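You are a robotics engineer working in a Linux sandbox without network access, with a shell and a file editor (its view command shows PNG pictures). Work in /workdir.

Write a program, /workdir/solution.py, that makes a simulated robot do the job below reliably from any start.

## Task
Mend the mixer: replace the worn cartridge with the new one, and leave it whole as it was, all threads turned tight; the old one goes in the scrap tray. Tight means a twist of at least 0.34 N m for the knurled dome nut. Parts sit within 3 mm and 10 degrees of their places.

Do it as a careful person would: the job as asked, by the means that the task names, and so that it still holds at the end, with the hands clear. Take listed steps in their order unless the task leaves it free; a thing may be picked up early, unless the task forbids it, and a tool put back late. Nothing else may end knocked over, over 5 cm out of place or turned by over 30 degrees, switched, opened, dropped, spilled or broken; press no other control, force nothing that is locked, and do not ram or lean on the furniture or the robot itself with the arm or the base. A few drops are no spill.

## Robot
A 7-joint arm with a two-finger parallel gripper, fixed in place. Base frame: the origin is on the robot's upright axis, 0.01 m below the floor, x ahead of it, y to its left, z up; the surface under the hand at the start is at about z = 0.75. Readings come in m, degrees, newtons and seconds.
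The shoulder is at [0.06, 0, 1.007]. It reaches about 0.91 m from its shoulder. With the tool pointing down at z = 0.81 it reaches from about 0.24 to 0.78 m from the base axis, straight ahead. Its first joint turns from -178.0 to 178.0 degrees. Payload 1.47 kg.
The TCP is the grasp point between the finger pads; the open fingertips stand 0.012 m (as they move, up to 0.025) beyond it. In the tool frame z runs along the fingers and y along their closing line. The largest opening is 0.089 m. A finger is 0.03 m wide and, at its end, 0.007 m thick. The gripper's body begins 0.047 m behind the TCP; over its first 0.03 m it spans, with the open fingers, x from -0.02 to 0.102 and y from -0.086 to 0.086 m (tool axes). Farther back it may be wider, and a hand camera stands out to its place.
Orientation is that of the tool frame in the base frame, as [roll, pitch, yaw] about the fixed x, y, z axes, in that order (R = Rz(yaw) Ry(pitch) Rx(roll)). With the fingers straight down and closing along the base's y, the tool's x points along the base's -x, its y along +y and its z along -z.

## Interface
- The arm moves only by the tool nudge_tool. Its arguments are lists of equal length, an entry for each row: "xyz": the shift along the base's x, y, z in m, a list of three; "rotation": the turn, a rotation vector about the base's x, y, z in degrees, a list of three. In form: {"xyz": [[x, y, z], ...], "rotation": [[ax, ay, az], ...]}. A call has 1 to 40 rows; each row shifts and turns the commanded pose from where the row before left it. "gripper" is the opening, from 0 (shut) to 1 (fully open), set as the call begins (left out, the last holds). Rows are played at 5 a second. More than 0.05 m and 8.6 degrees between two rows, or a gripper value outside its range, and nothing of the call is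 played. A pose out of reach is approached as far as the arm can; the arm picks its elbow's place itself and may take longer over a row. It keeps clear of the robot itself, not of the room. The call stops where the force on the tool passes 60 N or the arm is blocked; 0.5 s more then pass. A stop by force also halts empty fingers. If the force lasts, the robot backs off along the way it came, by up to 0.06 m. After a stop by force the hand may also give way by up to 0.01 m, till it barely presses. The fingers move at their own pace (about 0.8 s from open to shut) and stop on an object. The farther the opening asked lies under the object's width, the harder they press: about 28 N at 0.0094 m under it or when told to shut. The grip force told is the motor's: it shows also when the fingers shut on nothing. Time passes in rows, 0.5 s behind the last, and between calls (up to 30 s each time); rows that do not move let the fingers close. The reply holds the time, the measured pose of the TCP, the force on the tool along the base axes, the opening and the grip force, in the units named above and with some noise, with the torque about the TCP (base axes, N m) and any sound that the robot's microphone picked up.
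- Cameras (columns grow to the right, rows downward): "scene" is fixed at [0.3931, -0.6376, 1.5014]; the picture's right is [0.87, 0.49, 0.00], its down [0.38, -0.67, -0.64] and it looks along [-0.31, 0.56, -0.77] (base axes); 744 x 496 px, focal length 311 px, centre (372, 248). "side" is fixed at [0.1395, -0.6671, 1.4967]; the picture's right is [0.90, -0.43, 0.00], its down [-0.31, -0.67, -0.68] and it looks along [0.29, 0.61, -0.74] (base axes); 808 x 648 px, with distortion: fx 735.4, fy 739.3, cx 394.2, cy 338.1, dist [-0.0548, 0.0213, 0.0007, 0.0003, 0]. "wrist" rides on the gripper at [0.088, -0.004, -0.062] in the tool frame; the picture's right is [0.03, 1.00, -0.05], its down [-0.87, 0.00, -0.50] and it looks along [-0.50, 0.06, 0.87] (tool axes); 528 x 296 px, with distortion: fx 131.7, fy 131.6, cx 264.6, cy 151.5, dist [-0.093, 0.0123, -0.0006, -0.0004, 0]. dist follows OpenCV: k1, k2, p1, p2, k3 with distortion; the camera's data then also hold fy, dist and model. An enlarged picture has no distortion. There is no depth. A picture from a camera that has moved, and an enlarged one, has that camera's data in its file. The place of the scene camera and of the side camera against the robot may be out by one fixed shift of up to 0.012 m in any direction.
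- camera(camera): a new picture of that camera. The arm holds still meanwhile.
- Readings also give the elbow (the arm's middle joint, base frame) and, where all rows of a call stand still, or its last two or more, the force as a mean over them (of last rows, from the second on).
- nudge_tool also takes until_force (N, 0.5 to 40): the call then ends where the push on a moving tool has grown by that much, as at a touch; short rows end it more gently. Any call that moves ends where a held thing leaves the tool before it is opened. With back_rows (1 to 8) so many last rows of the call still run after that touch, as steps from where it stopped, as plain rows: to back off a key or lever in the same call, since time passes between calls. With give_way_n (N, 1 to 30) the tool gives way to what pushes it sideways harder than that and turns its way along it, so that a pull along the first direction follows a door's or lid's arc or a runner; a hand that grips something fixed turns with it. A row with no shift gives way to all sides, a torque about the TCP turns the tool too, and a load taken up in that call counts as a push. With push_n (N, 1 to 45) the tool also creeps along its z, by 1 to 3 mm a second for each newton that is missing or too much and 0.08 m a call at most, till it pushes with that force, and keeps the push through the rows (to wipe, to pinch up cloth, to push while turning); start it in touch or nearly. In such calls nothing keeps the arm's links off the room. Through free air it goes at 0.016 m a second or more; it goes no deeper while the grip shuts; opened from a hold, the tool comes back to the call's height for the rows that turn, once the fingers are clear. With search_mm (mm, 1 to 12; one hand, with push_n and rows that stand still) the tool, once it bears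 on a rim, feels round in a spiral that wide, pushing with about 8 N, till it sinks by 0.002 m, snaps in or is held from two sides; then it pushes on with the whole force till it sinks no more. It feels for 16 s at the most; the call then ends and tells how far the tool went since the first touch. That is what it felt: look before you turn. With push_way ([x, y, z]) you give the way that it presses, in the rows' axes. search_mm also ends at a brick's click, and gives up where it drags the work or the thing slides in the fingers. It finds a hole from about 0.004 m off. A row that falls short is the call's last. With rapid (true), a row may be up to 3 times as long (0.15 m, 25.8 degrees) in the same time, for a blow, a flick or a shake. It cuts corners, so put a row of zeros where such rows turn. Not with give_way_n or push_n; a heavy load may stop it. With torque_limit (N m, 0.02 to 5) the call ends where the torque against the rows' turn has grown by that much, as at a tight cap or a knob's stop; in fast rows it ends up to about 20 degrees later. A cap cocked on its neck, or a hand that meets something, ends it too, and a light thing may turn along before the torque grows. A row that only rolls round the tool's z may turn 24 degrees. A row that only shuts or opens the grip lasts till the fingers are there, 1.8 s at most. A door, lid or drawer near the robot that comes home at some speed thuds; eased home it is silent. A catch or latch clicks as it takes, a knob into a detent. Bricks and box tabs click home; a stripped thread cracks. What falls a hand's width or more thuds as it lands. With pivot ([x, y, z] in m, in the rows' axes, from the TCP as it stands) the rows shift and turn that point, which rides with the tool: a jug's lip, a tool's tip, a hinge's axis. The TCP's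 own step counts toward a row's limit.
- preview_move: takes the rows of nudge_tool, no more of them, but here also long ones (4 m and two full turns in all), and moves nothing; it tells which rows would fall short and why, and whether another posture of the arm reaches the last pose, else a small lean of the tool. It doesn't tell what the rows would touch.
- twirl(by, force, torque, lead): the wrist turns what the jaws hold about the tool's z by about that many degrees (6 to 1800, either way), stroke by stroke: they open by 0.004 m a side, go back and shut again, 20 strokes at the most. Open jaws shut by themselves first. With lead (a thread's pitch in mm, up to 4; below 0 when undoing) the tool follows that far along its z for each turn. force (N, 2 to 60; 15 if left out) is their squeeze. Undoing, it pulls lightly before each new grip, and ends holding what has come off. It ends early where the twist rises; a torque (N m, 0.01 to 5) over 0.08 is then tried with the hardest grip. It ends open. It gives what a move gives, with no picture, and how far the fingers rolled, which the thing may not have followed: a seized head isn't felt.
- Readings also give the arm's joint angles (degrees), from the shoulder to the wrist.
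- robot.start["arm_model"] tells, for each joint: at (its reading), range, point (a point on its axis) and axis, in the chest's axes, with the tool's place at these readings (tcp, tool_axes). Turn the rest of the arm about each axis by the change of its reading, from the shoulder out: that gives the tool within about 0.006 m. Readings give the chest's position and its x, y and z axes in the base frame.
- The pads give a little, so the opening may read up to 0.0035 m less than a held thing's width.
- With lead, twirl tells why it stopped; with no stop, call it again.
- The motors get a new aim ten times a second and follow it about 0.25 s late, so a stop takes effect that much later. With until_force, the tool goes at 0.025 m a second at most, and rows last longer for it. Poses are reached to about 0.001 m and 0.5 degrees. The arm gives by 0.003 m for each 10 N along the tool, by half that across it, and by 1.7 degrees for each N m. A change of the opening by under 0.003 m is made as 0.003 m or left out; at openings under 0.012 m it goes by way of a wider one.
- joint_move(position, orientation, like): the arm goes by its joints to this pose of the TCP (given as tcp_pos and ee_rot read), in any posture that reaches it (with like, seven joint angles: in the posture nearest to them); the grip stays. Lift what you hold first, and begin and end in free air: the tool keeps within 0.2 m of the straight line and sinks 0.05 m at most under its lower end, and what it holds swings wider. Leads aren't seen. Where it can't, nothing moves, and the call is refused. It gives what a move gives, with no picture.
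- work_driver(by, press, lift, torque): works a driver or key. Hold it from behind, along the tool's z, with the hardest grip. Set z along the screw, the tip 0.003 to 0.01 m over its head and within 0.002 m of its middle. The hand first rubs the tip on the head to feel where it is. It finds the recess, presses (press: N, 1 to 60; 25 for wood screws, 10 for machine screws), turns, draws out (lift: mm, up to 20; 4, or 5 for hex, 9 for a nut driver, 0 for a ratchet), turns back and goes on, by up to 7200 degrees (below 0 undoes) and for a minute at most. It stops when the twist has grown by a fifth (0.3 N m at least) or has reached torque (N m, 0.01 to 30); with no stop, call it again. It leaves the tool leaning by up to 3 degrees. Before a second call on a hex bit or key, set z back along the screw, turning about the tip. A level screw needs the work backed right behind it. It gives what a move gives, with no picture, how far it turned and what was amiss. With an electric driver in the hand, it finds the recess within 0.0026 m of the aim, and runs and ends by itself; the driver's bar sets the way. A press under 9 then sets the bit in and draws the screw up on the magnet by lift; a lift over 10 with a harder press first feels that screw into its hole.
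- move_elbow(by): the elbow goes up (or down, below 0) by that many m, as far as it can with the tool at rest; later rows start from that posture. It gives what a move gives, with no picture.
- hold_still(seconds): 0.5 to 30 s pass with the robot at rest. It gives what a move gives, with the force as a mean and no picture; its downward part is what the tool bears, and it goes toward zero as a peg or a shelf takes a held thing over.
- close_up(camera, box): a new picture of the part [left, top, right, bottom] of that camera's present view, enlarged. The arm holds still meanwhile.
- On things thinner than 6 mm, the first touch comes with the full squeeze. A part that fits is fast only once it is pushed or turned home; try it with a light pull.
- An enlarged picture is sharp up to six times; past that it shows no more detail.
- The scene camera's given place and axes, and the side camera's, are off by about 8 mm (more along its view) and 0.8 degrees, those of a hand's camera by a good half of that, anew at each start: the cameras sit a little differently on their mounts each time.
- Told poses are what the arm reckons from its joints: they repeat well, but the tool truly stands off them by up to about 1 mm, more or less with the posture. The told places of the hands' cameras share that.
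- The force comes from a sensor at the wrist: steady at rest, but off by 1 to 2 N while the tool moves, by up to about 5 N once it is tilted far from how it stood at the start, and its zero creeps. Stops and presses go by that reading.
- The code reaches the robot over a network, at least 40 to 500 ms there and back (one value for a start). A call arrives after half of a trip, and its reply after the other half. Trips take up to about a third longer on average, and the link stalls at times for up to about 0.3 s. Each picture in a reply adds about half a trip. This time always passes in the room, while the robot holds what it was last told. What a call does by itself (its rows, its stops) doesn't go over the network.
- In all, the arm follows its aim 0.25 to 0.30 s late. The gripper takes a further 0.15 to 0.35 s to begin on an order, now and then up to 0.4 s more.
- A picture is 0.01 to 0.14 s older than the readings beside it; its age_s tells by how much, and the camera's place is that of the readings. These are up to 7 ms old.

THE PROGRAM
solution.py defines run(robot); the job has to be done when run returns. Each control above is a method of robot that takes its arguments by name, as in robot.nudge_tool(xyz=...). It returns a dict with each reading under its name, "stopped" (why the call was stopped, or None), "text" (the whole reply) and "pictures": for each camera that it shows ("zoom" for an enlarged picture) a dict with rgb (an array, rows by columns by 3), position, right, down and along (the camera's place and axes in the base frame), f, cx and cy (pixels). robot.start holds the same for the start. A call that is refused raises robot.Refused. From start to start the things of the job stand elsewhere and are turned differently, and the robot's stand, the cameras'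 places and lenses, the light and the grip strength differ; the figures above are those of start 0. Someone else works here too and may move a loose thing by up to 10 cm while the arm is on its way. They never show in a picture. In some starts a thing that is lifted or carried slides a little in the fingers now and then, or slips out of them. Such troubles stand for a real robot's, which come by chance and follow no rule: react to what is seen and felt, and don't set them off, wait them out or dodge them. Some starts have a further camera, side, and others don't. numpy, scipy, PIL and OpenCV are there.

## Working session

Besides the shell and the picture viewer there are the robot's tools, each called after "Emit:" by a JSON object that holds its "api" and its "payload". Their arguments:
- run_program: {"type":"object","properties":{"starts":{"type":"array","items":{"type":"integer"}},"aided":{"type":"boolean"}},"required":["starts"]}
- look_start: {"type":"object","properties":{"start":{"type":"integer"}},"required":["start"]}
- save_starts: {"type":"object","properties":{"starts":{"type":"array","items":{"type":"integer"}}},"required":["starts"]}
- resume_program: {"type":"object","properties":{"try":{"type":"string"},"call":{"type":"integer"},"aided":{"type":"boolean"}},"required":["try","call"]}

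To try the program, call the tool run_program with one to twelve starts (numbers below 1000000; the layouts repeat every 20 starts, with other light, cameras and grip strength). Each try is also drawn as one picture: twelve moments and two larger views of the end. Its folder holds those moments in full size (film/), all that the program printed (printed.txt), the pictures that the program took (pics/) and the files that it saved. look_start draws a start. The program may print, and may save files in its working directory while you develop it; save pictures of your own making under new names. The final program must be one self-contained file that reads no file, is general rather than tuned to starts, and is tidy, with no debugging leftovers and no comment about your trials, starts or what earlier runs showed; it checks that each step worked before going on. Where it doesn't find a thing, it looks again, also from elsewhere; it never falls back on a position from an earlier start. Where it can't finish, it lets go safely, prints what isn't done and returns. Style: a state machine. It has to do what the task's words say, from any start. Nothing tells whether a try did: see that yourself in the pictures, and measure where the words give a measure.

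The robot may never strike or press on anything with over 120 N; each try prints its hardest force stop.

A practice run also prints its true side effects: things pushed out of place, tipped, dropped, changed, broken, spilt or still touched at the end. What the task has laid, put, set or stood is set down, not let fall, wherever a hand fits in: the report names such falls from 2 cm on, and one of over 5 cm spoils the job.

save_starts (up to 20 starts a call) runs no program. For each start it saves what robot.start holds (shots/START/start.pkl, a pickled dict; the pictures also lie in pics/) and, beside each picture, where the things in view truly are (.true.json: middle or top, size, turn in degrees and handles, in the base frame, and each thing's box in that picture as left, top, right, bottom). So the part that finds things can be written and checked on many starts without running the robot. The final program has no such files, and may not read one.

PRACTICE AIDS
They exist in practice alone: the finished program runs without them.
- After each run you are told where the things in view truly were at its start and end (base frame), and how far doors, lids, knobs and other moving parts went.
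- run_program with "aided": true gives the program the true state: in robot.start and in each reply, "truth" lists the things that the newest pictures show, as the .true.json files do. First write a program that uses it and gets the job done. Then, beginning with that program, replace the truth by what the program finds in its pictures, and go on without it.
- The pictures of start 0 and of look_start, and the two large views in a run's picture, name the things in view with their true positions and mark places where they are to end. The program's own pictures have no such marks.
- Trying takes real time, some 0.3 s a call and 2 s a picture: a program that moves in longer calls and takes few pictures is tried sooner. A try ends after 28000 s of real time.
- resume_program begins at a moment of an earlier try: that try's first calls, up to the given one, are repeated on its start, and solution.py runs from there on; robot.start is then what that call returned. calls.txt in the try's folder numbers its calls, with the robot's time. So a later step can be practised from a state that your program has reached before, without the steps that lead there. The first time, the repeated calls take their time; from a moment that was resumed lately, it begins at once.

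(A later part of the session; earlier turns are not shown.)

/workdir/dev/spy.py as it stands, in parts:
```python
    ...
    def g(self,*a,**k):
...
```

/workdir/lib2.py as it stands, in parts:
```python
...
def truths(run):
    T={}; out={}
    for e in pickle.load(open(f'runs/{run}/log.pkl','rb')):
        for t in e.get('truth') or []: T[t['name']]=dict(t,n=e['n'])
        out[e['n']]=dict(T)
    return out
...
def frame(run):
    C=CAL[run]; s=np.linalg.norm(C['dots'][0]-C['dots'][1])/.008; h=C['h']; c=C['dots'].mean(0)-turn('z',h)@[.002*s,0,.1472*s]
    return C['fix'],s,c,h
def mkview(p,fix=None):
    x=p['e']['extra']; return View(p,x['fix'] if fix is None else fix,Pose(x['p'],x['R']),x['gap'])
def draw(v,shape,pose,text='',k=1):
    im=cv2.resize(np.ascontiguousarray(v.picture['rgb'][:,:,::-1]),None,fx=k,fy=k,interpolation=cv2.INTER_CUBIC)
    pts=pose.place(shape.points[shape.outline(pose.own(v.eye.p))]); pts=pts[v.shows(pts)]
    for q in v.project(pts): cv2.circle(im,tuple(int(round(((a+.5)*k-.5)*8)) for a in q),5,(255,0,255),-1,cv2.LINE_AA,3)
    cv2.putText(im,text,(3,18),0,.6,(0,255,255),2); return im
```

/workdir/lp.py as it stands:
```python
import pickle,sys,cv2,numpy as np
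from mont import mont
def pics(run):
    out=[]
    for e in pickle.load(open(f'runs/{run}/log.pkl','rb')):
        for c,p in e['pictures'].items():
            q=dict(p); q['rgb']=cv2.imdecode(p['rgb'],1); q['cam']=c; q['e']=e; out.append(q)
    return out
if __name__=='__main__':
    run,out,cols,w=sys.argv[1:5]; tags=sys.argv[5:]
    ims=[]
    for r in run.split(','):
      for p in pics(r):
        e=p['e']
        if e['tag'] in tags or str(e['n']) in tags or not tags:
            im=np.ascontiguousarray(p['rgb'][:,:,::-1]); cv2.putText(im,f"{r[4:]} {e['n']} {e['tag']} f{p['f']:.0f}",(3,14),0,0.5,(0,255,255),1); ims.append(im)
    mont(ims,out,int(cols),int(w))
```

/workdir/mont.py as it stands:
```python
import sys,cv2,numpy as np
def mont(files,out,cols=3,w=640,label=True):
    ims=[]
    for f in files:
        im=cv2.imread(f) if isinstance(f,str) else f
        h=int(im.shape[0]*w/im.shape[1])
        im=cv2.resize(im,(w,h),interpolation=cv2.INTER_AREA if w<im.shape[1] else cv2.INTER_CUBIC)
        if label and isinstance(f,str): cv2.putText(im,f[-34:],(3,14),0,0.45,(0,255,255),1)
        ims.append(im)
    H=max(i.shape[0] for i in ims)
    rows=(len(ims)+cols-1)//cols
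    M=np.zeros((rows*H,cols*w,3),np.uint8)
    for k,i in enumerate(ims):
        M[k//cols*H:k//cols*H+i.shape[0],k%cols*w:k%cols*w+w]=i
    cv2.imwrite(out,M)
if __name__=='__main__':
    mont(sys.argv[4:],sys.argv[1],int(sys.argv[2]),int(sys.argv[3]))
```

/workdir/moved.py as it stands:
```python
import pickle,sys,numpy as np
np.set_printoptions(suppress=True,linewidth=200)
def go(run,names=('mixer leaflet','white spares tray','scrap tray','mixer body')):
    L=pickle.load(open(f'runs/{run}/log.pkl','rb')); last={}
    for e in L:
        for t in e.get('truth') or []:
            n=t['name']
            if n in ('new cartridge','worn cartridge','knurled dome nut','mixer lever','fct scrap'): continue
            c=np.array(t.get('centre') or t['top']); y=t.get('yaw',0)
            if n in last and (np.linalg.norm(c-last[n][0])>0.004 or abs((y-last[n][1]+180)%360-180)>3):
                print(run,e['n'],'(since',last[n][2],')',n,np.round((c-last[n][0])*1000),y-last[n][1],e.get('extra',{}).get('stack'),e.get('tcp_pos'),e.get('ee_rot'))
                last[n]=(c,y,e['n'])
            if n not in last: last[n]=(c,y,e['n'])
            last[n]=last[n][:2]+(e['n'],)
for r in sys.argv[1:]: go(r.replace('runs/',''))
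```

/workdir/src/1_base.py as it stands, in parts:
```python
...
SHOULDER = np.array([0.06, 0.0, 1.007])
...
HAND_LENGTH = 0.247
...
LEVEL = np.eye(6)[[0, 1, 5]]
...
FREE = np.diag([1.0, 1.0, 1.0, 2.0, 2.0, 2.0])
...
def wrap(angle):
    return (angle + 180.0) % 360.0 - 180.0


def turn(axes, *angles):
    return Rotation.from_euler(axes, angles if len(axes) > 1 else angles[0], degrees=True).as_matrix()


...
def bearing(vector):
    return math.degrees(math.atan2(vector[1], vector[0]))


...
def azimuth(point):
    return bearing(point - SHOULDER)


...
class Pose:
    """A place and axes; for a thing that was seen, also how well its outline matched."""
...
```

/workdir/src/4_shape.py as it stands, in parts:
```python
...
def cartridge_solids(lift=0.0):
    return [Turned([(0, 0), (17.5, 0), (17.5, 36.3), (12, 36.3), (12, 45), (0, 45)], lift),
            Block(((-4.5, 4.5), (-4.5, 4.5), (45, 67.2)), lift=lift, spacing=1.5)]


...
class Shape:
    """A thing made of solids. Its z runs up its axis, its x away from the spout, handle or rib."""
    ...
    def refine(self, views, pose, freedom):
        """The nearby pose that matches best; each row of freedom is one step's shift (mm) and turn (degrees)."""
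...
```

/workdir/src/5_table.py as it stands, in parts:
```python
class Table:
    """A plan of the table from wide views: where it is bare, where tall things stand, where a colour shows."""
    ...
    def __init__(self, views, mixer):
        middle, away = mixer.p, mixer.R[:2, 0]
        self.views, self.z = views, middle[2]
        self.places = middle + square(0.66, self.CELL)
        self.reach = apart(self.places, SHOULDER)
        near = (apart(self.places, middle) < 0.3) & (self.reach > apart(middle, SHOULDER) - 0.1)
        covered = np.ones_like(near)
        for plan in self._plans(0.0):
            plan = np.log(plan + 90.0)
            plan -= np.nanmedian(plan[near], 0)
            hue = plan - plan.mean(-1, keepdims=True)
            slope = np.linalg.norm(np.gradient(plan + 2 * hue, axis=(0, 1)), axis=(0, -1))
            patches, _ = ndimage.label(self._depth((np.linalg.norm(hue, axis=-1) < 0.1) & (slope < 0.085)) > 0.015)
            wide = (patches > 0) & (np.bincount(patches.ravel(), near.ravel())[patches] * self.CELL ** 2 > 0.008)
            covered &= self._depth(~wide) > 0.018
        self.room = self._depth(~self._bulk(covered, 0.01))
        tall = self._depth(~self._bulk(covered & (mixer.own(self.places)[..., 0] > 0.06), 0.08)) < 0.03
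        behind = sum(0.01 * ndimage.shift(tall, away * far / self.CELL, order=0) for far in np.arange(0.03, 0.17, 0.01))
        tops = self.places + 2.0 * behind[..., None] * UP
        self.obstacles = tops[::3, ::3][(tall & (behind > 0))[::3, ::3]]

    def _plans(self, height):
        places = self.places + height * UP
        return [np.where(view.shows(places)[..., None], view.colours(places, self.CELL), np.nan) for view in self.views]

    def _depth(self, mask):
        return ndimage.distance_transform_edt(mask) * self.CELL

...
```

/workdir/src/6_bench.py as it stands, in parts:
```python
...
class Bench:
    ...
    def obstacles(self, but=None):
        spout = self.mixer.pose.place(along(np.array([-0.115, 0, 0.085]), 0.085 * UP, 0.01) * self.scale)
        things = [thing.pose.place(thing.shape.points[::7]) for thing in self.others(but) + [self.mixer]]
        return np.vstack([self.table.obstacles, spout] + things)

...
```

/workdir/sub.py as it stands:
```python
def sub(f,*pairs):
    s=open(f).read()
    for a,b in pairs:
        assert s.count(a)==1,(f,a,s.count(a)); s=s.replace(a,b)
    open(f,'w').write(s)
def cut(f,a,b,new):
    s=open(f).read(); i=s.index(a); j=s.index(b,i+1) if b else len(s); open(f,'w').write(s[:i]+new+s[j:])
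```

```bash
cd /workdir
cut -c1-170 runs/020_start4/trace.txt | head -32; echo; cut -c1-170 runs/020_start12/trace.txt | grep -n "!!\|examine\|fix" | head -30
```

```text
   1 find_mixer 
  25 measure_mixer 
  41     feel = True p[ 520.  -177.9  906.9] w0 lean0.1 F[-0.3  0.1  0.8] T[0.01 0.03 0.02] gap0.0
  43   = fix [ 2.4  4.1 -8.7  1.6 -1.8 -1.4] s 0.983
  43 survey_table 
  52   find new cartridge
  58       examine = False first 0.46 [0.391 0.122 0.774] m0.14
  70       examine = False first 0.52 [0.391 0.121 0.774] m0.22
 165     !! find: the new cartridge is nowhere to be seen gap 0.0888 F [-0.3  0.2 -0.1 -0.  -0.   0. ]
 165 recover 
 167 find_mixer 
 181 measure_mixer 
 197     feel = True p[ 520.6 -178.1  906.8] w-0 lean0.2 F[-0.2 -0.2  0.3] T[0.03 0.03 0.02] gap0.0
 197   !! measure_mixer: its cap is not where it was seen gap 0.0 F [-0.2 -0.2  0.3  0.   0.   0. ]
 197 recover 
 199 find_mixer 
 203 measure_mixer 
 219     feel = True p[ 520.3 -178.   906.9] w-0 lean0.4 F[-0.2  0.2  1. ] T[0.   0.01 0.  ] gap0.0
 219   !! measure_mixer: its cap is not where it was seen gap 0.0 F [-0.2  0.2  1.   0.   0.   0. ]
 219 recover 
 221 find_mixer 
 225 measure_mixer 
 241     feel = True p[ 519.6 -177.6  906.9] w-0 lean0.1 F[-0.   0.2  0.5] T[-0.06  0.03  0.  ] gap0.0
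 241   !! measure_mixer: its cap is not where it was seen gap 0.0 F [-0.   0.2  0.5 -0.1  0.   0. ]
 241 recover 
 243 find_mixer 
 247 measure_mixer 
 263     feel = True p[ 519.6 -177.3  906.8] w-0 lean0.1 F[0.1 0.  0.5] T[0.   0.05 0.01] gap0.0
 263   !! measure_mixer: its cap is not where it was seen gap 0.0 F [0.1 0.  0.5 0.  0.  0. ]
 263 recover 
 265 find_mixer 
 269 measure_mixer 

4:  39   = fix [ 4.3  1.6 -2.4 -4.1 -5.3 -6.1] s 0.979
7:  54       examine = False first 0.54 [0.324 0.43  0.772] m0.16
8:  65       examine = False first 0.60 [0.324 0.43  0.772] m0.20
9:  88       examine = False first 0.28 [0.521 0.449 0.757] m0.00
10: 119       examine = False first 0.28 [0.663 0.456 0.757] m0.04
11: 159     !! find: out of reach, approached as far as the arm can gap 0.0888 F [ 0.  -0.2 -0.6  0.   0.   0. ]
16: 193   = fix [ 4.3  1.8 -2.4 -3.2 -5.6 -4.6] s 0.978
19: 208       examine = False first 0.56 [0.324 0.43  0.772] m0.18
20: 219       examine = False first 0.59 [0.324 0.429 0.772] m0.23
21: 242       examine = False first 0.28 [0.52  0.449 0.757] m0.00
22: 273       examine = False first 0.29 [0.663 0.456 0.757] m0.04
23: 313     !! find: out of reach, approached as far as the arm can gap 0.0888 F [-0.4  0.2 -0.6  0.  -0.  -0. ]
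28: 347   = fix [ 4.8  1.4 -2.7 -4.8 -9.1 -4.8] s 0.981
31: 362       examine = False first 0.55 [0.323 0.43  0.772] m0.17
32: 373       examine = False first 0.60 [0.323 0.43  0.772] m0.16
33: 422       examine = False first 0.29 [0.663 0.456 0.756] m0.03
34: 462     !! find: out of reach, approached as far as the arm can gap 0.0888 F [-0.1  0.1  0.3  0.  -0.  -0. ]
39: 496   = fix [ 4.7  2.1 -2.1 -0.9 -7.8 -2.8] s 0.977
42: 511       examine = True first 0.55 new cartridge m0.28 at [323.8 429.7 739.3] h156.1 tilt0 ERR [-0.3  1.4 -0.5] yaw-2 truetilt0
54: 537         examine = True first 0.52 lever m0.42 at [591.6 291.6 734.4] h29.0 tilt0 ERR [-0.2  1.2 -1. ] yaw0 truetilt0
93: 627         examine = True first 0.47 nut m0.30 at [443.7 305.6 734.7] h-2.5 tilt0 ERR [ 0.7  1.6 -0.7] yaw-157 truetilt0
106: 661       examine = True first 0.53 worn cartridge m0.37 at [673.9  97.9 739.9] h11.2 tilt0 ERR [-0.1  1.7  0.1] yaw2 truetilt0
110: 669       examine = False first 0.55 [0.324 0.43  0.772] m0.18
111: 676       examine = False first 0.61 [0.324 0.43  0.772] m0.17
112: 691       examine = False first 0.29 [0.49  0.485 0.757] m0.04
113: 712       examine = False first 0.39 [0.51  0.493 0.837] m0.01
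114: 716       examine = False first 0.27 [0.484 0.524 0.757] m0.07
115: 739       examine = False first 0.28 [0.663 0.456 0.757] m0.03
116: 772       examine = False first 0.56 [0.674 0.098 0.772] m0.14
117: 782     !! find: out of reach, approached as far as the arm can gap 0.0884 F [-0.2  0.   0.4 -0.   0.   0. ]
```

```bash
cd /workdir && cat > tw.sh <<'E'
for d in "$@"; do echo -n "${d#runs/}: "; grep "stroke = .* False\|twist \|straighten\|stroke = [0-9]\{1,2\} \|locate = -\?[0-9]" $d/trace.txt | sed -E 's/^ *[0-9]+ +//; s/ p\[.*//; s/twist //; s/ yaws//; s/ z([0-9.]+) F/ \1 /; s/!!.*/FAIL/' | tr '\n' '|'; echo; done
E
sh tw.sh runs/020_start{0,2,3,5,6,9}; python3 moved.py runs/020_start{0,2,3,5,6,9} | cut -c1-130
```

```text
020_start0: stroke = 20 True -3/-86|stroke = -270 False -37/-86|locate = -0.1|0.22 -38/-86 865.0 12|0.45 -40/-86 865.0 12|0.54 -41/-86 864.9 13|0.58 -43/-86 864.9 13|straighten |
020_start2: stroke = 20 True 19/-43|stroke = -270 False -11/-43|locate = 0.0|0.38 -13/-43 854.2 10|0.47 -14/-43 854.1 11|0.40 -16/-43 854.0 10|0.60 -17/-43 853.8 10|0.64 -17/-43 853.3 10|straighten |
020_start3: stroke = 20 True 38/-81|stroke = -270 False 37/-79|locate = -0.2|0.29 36/-79 851.2 13|0.29 35/-79 850.3 12|0.31 35/-79 849.8 10|0.19 35/-79 849.2 9|0.18 35/-79 848.6 12|0.32 35/-79 848.1 10|0.42 33/-79 848.0 12|0.53 31/-79 848.0 11|0.31 31/-80 847.7 13|0.64 30/-80 847.6 12|straighten |
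020_start5: stroke = 20 True -25/-61|stroke = -270 False 17/-61|locate = -0.0|0.28 16/-61 858.9 10|0.33 16/-61 858.1 9|0.21 16/-61 856.9 10|0.26 16/-61 856.3 9|0.15 16/-61 854.9 12|0.20 16/-61 854.4 9|-0.01 16/-61 852.6 10|FAIL|stroke = -270 False 17/-61|locate = 0.2|0.47 16/-61 872.7 23|0.55 15/-61 872.6 28|0.54 14/-61 872.5 28|straighten |
020_start6: stroke = 20 True 20/-50|stroke = -270 False -70/-47|locate = -0.0|0.60 -71/-47 870.2 9|0.57 -72/-47 869.8 13|straighten |
020_start9: stroke = 20 True 21/-73|stroke = -270 False -172/-73|locate = -0.2|0.34 -173/-73 849.6 11|0.39 -173/-74 849.4 11|0.34 -174/-74 849.0 11|0.34 -174/-75 848.6 11|0.21 -174/-75 848.1 9|0.19 -174/-75 847.5 11|0.34 -174/-75 847.0 11|0.29 -174/-76 846.8 11|0.33 -174/-78 846.8 10|0.12 -174/-80 846.5 10|FAIL|stroke = -270 False -174/-136|locate = 0.1|0.32 -174/-136 862.0 21|0.21 -174/-136 861.4 28|0.18 -174/-136 860.9 26|0.21 -174/-136 860.8 25|0.49 -175/-136 860.8 25|0.52 -176/-136 860.8 25|0.48 -176/-138 860.8 26|0.62 -176/-140 860.8 25|straighten |stroke = 67 True -176/-74|0.31 -176/-74 861.7 24|0.37 -176/-74 861.3 23|0.40 -177/-75 861.3 28|0.41 -177/-76 861.4 27|0.28 -177/-76 861.5 25|0.28 -177/-76 861.6 27|0.30 -177/-76 861.7 26|0.55 -177/-77 861.7 26|0.50 -177/-79 861.7 26|0.50 -177/-80 861.7 27|
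020_start3 103 (since 102 ) mixer body [4. 0. 0.] 1.0 ['unscrew_nut', 'pull', 'press'] [0.4081, 0.0802, 0.8474] [-179.7, 0.2, 148.
020_start3 110 (since 109 ) mixer body [-5.  0.  0.] 1.0 ['unscrew_nut', 'stroke'] [0.4039, 0.0805, 0.8482] [-179.6, -0.1, 148.5]
020_start9 132 (since 131 ) mixer body [4. 3. 0.] 0.0 ['unscrew_nut', 'pull', 'press'] [0.4813, 0.3042, 0.8469] [179.9, 0.3, 170.9
020_start9 382 (since 381 ) mixer body [-2.  4.  0.] -5.0 ['tighten_nut'] [0.4812, 0.305, 0.8468] [-179.9, -0.1, 28.7]
020_start9 404 (since 403 ) mixer body [ 8. 30.  0.] -58.0 ['screw_nut', 'stroke'] [0.4796, 0.3039, 0.8452] [-179.9, -0.1, 113.9]
020_start9 438 (since 437 ) mixer body [2. 2. 0.] -4.0 ['tighten_nut'] [0.4811, 0.3058, 0.8608] [179.8, 0.0, 31.0]
020_start9 465 (since 464 ) mixer body [-12. -34.   0.] 66.0 ['straighten', 'stroke'] [0.4787, 0.3049, 0.8464] [179.9, 0.0, 69.7]
020_start9 496 (since 495 ) mixer body [-1.  2.  0.] -5.0 ['straighten', 'tighten_nut'] [0.4785, 0.3053, 0.8617] [179.9, -0.1, 29.
```

```bash
cd /workdir && cat > t_ex.py <<'E'
from lib2 import *
ims=[]
for r,a,b in (('020_start4',52,58),('020_start12',48,54),('020_start12',662,669)):
    P=[p for p in pics(r) if a<p['e']['n']<=b]; V=[mkview(p) for p in P]; s=P[0]['e']['extra']['s']; T=truths(r)[b]['new cartridge']
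    sh=Shape(cartridge_solids(),s); R=turn('z',T['yaw']+90); g=Pose(np.array(T['centre'])-R@np.array([-1,0,34])*sh.mm,R)
    j=sh.refine(V,g,FREE); print(r,'joint',j.match,(j.p-g.p)*1000,j.R[:,2])
    for v in V:
        q=sh.refine([v],g,LEVEL); print('  ',round(q.match,2),(q.p-g.p)*1000,v.eye.p,v.size,round(v.f))
        ims.append(cv2.resize(draw(v,sh,j,f'{q.match:.2f}',2),(420,360)))
cv2.imwrite('o.png',np.vstack([np.hstack(ims[i:i+3]) for i in (0,3)]))
E
python3 t_ex.py
```

```text
020_start4 joint 0.17305412165244272 [ 0.44  0.77 -0.16] [-0.01 -0.    1.  ]
   0.46 [-0.67  0.88  0.  ] [0.48 0.16 1.01] [528 296] 372
   0.43 [0.25 0.53 0.  ] [0.47 0.03 1.01] [528 296] 901
   0.45 [-1.25 -0.81  0.  ] [0.39 0.24 1.01] [528 296] 718
020_start12 joint 0.2203631538504181 [0.16 0.2  0.83] [-0.    0.02  1.  ]
   0.54 [-0.37  1.75  0.  ] [0.37 0.5  1.  ] [528 296] 429
   0.51 [0.57 2.05 0.  ] [0.43 0.41 1.  ] [528 296] 726
   0.47 [0.27 0.43 0.  ] [0.25 0.52 1.  ] [528 296] 904
020_start12 joint 6.938893903907228e-18 [-0.26  0.43 -0.06] [0.   0.02 1.  ]
   0.0 [0. 0. 0.] [0.76 0.11 1.  ] [528 296] 286
   0.55 [-0.24  1.79  0.  ] [0.37 0.5  1.  ] [528 296] 424
   0.5 [0.55 2.04 0.  ] [0.44 0.41 1.  ] [528 296] 726
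   0.48 [-0.26  0.83  0.  ] [0.25 0.52 1.  ] [528 296] 904
```

View /workdir/o.png

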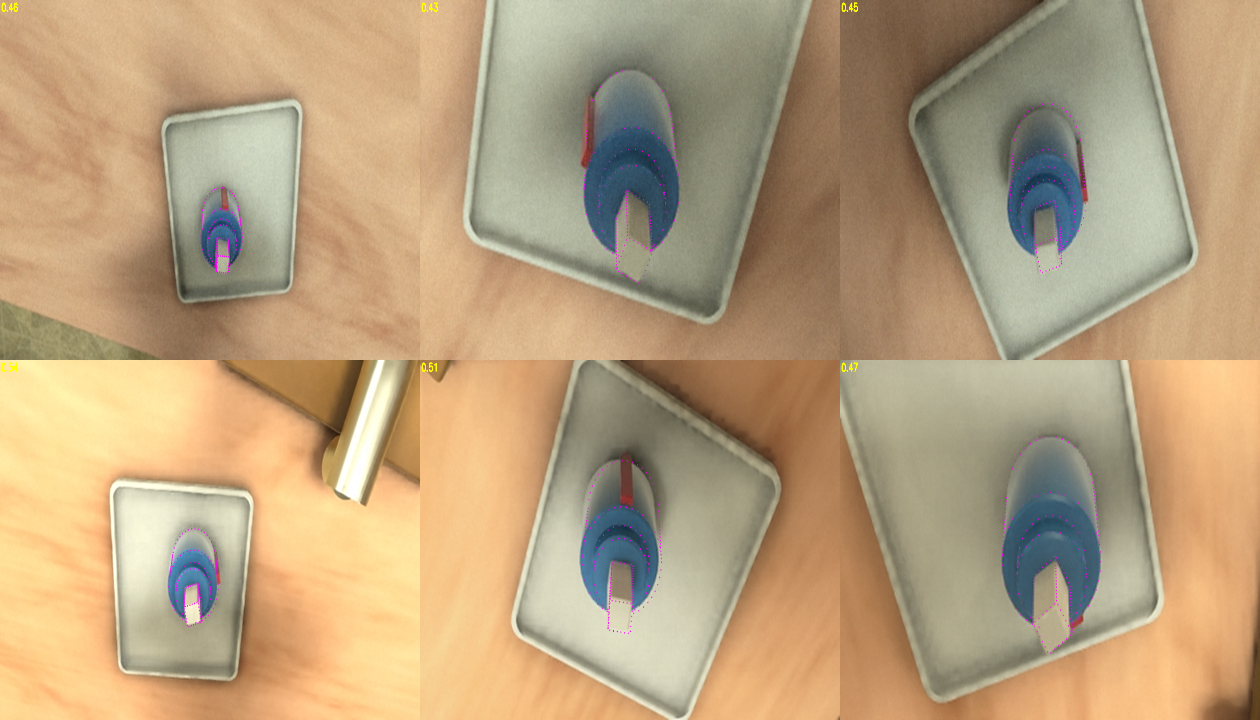

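```bash
cd /workdir && cat > t_reach.py <<'E'
from lib2 import *
import glob
ok=[]
for d in sys.argv[1:]:
    for e in pickle.load(open(d+'/log.pkl','rb')):
        if e['call']!='nudge_tool': continue
        h=Pose(np.array(e['tcp_pos']),turn('xyz',*e['ee_rot'])); w=h.p-HAND_LENGTH*h.R[:,2]; k=[x for x in e if x.startswith('out of reach')]
        if k: print(d,e['n'],'OUT',h.p,round(wrap(h.heading-azimuth(h.p))),round(np.linalg.norm(w-SHOULDER),4),e['joint angles'],str(e[k[0]])[:150],len(e['args']['xyz']))
        else: ok.append(np.linalg.norm(w-SHOULDER))
print(np.sort(ok)[-3:])
E
python3 t_reach.py runs/020_start12 | head -4; cut -c1-200 runs/020_start9/trace.txt | grep -v "press =\|twist" | sed -n '/lay_aside/,$p' | head -14;  cut -c1-200 runs/020_start9/trace.txt | grep -v "press =" | sed -n '/fit_lever/,$p' | head -36
```

```text
runs/020_start12 159 OUT [-0.16  0.4   1.03] -3 0.5323 [-10.9, 5.1, 131.6, 111.0, -4.2, 72.4, 6.2] row 24 (row 24: the arm would meet the robot's body; short by 0.03 m and 3.0 degrees) 27
runs/020_start12 313 OUT [-0.16  0.41  1.02] -3 0.5354 [-6.9, 4.3, 126.9, 110.2, -3.4, 72.7, 5.7] row 24 (row 24: the arm would meet the robot's body; short by 0.028 m and 3.0 degrees) 27
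runs/020_start12 462 OUT [-0.15  0.39  1.03] -6 0.5191 [-37.5, 6.8, 156.7, 114.1, -2.7, 71.9, 7.8] row 33 (row 33: the arm would meet the robot's body; short by 0.003 m and 0.0 degrees) 38
runs/020_start12 782 OUT [-0.17  0.41  1.02] -2 0.5365 [5.2, 5.4, 116.2, 109.9, -5.0, 72.6, 6.4] row 24 (row 24: the arm would meet the robot's body; short by 0.023 m and 3.0 degrees) 27
  89 lay_aside 
  89   lay 
  91     !! lay: it slipped out of the fingers gap 0.0083 F [-0.   0.   0.2  0.  -0.  -0. ]
  91 recover 
  93 check_off lever
  93     find lever
 101         examine = True first 0.49 lever m0.54 at [441.6 442.1 759. ] h-120.6 tilt176 ERR [ 0.   0.6 -0.8] yaw-180 truetilt175
 101     locate = inf
 101 unscrew_nut 
 103     find_mixer = mixer m0.52 at [479.4 302.9 731. ] h17.6 tilt0 ERR [0.9 0.8 0.2] yaw1 truetilt0
 108       feel = False p[479.3 303.8 841.6] w-18 lean0.1 F[-0.   0.   0.2] T[-0.02  0.05  0.  ] gap74.9
 108     approach = mixer m0.46 d[0.1 0.1 0. ] p[479.3 303.8 841.6] w-18 lean0.1 F[-0.   0.   0.2] T[-0.02  0.05  0.  ] gap74.9
 121     stroke = 20 True yaws 21/-73 p[479.7 302.9 845.8] w-115 lean0.0 F[0.9 0.3 0.7] T[ 0.23 -0.43 -0.03] gap52.8
 129     stroke = 270 True yaws -70/-72 p[478.9 302.7 846.8] w135 lean0.2 F[ 0.2 -0.2 -2. ] T[ 0.11 -0.    0.03] gap52.8
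 503 fit_lever 
 503   find lever
 510       examine = True first 0.47 lever m0.47 at [444.8 447.5 759.4] h-104.8 tilt176 ERR [ 0.6  0.5 -0.7] yaw-180 truetilt175
 515       feel = False p[439.1 448.9 771.8] w115 lean27.9 F[-0.2 -0.   0.4] T[ 0.03 -0.03  0.01] gap64.6
 515     approach = lever m0.49 d[ 0.1 -0.6  0. ] p[439.1 448.9 771.8] w115 lean27.9 F[-0.2 -0.   0.4] T[ 0.03 -0.03  0.01] gap64.6
 517     pull = True p[439.9 449.7 776. ] w115 lean28.2 F[-0.2 -0.1 -0. ] T[0.01 0.02 0.  ] gap42.2
 517   lay 
 521       feel = True p[345.3 492.8 757.7] w-4 lean62.2 F[-0.1  0.1  1.2] T[ 0.02 -0.01  0.01] gap41.9
 523     = p[320.7 455.  781. ] w-4 lean62.2 F[-0.1  0.2  0.7] T[0.01 0.   0.01] gap64.0
 523   find lever
 530       examine = True first 0.45 lever m0.40 at [352.1 501.3 749.7] h142.5 tilt89 ERR [-0.7  1.8 -1.1] yaw-89 truetilt90
 535       feel = False p[408.9 492.1 760.8] w88 lean0.2 F[-0.2 -0.2  0.2] T[0.   0.01 0.  ] gap28.2
 535     approach = lever m0.42 d[ 0.8 -1.1  0. ] p[408.9 492.1 760.8] w88 lean0.2 F[-0.2 -0.2  0.2] T[0.   0.01 0.  ] gap28.2
 537     pull = True p[409.1 492.5 765.8] w88 lean0.2 F[-0.2 -0.3 -0.2] T[ 0.02 -0.01  0.  ] gap7.0
 537   lay 
 541       feel = True p[374.9 484.1 765.9] w-0 lean50.2 F[-0.1  0.   1.7] T[ 0.04 -0.04 -0.02] gap7.0
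 543     = p[342.7 504.7 797.8] w-4 lean50.2 F[0.  0.  0.7] T[-0.01  0.01 -0.03] gap29.1
 543   find lever
 552       examine = True first 0.45 lever m0.44 at [398.8 535.9 729.9] h64.4 tilt0 ERR [ 0.5  0.2 -0.8] yaw0 truetilt0
 557       feel = True p[399.  537.8 759.7] w7 lean1.3 F[-0.8 -0.4  0.3] T[ 0.05 -0.06  0.04] gap64.6
 557     !! approach: something is in the way of the fingers gap 0.0646 F [-0.8 -0.4  0.3  0.  -0.1  0. ]
 557 recover 
 559 fit_lever 
 559   find lever
 566       examine = True first 0.45 lever m0.46 at [398.9 535.8 730. ] h64.2 tilt0 ERR [ 0.5  0.1 -0.7] yaw0 truetilt0
 571       feel = False p[399.3 536.2 756.3] w7 lean1.3 F[-0.7 -1.   2.3] T[ 0.28 -0.12  0.01] gap64.6
 571     approach = lever m0.57 d[0.2 0.3 0. ] p[399.3 536.2 756.3] w7 lean1.3 F[-0.7 -1.   2.3] T[ 0.28 -0.12  0.01] gap64.6
 573     pull = True p[399.6 535.9 762.7] w7 lean1.0 F[-0.2  0.  -0.2] T[ 0.03 -0.03  0.  ] gap42.2
 573   fit lever 0.007
 576       find_mixer = mixer m0.46 at [477.4 304.3 731. ] h9.2 tilt0 ERR [ 0.9 -0.   0.2] yaw0 truetilt0
 578       feel = True p[478.2 304.7 879.8] w-27 lean2.3 F[ 0.1 -0.6  1.6] T[0.01 0.06 0.  ] gap42.2
 579       check_hold = slide 1.6 lever m0.44 at [478.2 304.6 853.1] h9.0 tilt1 ERR [ 0.3  0.5 -1.2] yaw0 truetilt1
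 579     = over seat 1.5 p[478.2 304.7 879.8] w-27 lean2.3 F[ 0.1 -0.6  1.6] T[0.01 0.06 0.  ] gap42.2
 586   push_home 0.1472
 591       feel = True p[477.9 305.3 906.2] w-27 lean1.1 F[-0.4 -0.3  1.1] T[0.   0.02 0.01] gap0.0
 601       feel = True p[477.4 304.7 905.2] w-27 lean1.1 F[-0.2 -0.3  0.7] T[0. 0. 0.] gap0.0
```

```bash
cd /workdir && python3 - <<'E'
from sub import *
sub('src/5_table.py',("        covered = np.ones_like(near)\n","        bare = np.zeros(near.shape)\n"),
("            covered &= self._depth(~wide) > 0.018\n","            bare += self._depth(~wide) <= 0.018\n        covered = bare < 2\n"))
E
cat > t_obs.py <<'E'
from lib2 import *
from scipy.spatial import cKDTree
import warnings; warnings.simplefilter('ignore')
ims=[]
for r in [x.replace('runs/','') for x in sys.argv[1:]]:
    if r[:3]=='015':
        fix,s,c,h=frame(r); V=[mkview(p,fix) for p in pics(r) if p['e']['tag']=='survey']; n=33
    else:
        A=pics(r); P=[p for p in A if p['e']['tag']=='survey_table' and p['e']['call']=='camera'][:4]; V=[mkview(p) for p in P]; n=P[-1]['e']['n']
        c,R=[p for p in A if 'mixer' in p['e'].get('extra',{})][0]['e']['extra']['mixer']; h=bearing(R[:,0])
    T=truths(r)[n]; t=Table(V,Pose(c,turn('z',h))); L=T['mixer leaflet']; R=turn('z',L['yaw']+90); tree=cKDTree(t.obstacles[:,:2])
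    rows=[]
    for d in (0.0,0.06):
        q=np.array(L['centre'])+np.array([[d-L['size'][1]/2,y*L['size'][0]/2,0] for y in (-1,-.7,0,.7,1)])@R.T
        dist,i=tree.query(q[:,:2]); rows.append(np.round(np.where(dist<.01,t.obstacles[i,2]-t.z,-dist)*100).astype(int))
    print(r,*rows,'mixer-obst %.2f'%tree.query(c[:2])[0],'room %.3f'%((t.room>.07)&(t.reach<.62)&(t.reach>.42)).mean())
    im=np.nan_to_num(np.nanmean(t._plans(0.0),0))[:,:,::-1].astype(np.uint8).copy(); im[t.room<=0]//=2
    for o in t.obstacles:
        ij=((o-t.places[0,0])/t.CELL)[:2].round().astype(int); im[ij[0],ij[1]]=(0,255,0) if o[2]-t.z<.15 else (0,0,255)
    q=np.array(L['centre'])+np.array([[x*L['size'][1]/2,y*L['size'][0]/2,0] for x,y in ((-1,-1),(1,-1),(1,1),(-1,1))])@R.T
    cv2.polylines(im,[((q-t.places[0,0])/t.CELL)[:,1::-1].round().astype(np.int32)],True,(255,0,255),1); ims.append(im[::-1,::-1][70:370,70:370])
ims=ims[:12]; cv2.imwrite('o.png',np.vstack([np.hstack(ims[i:i+4]) for i in range(0,len(ims)//4*4,4)]))
E
python3 t_obs.py runs/020_start* 015_start{7,8,10,11,9,1}
```

```text
020_start0 [-1  2  2  2 -2] [10 12 12 12 10] mixer-obst 0.21 room 0.028
020_start12 [-1  2 10  4 -2] [12 14 20 16  8] mixer-obst 0.06 room 0.019
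020_start2 [-1  2  2  2 -3] [12 12 14 12  8] mixer-obst 0.18 room 0.022
020_start3 [-2  2  2 -1 -3] [12 14 12 12  6] mixer-obst 0.26 room 0.066
020_start4 [-2  2  2  2 -2] [ 6 12 12 14 12] mixer-obst 0.16 room 0.020
020_start5 [-2  2  2  2 -3] [12 14 14 14  6] mixer-obst 0.21 room 0.026
020_start6 [-1  2  2  2 -2] [12 14 12 12  8] mixer-obst 0.17 room 0.022
020_start9 [-1  2  2 -4 -8] [16 16 14  2 -3] mixer-obst 0.18 room 0.049
015_start7 [-2  2  2  2  2] [ 8 14 14 14 14] mixer-obst 0.18 room 0.020
015_start8 [-2  2  2  2 -2] [10 12 12 12 12] mixer-obst 0.23 room 0.012
015_start10 [-1  2  2 -1 -2] [10 14 12 12 10] mixer-obst 0.13 room 0.021
015_start11 [ 2  6  2  2 -2] [12 18 14 12 12] mixer-obst 0.07 room 0.012
015_start9 [ 4  2  2 -4 -8] [16 16 16  2 -3] mixer-obst 0.18 room 0.019
015_start1 [ 2  2  2  2 -1] [12 14 12 14 12] mixer-obst 0.19 room 0.009
```

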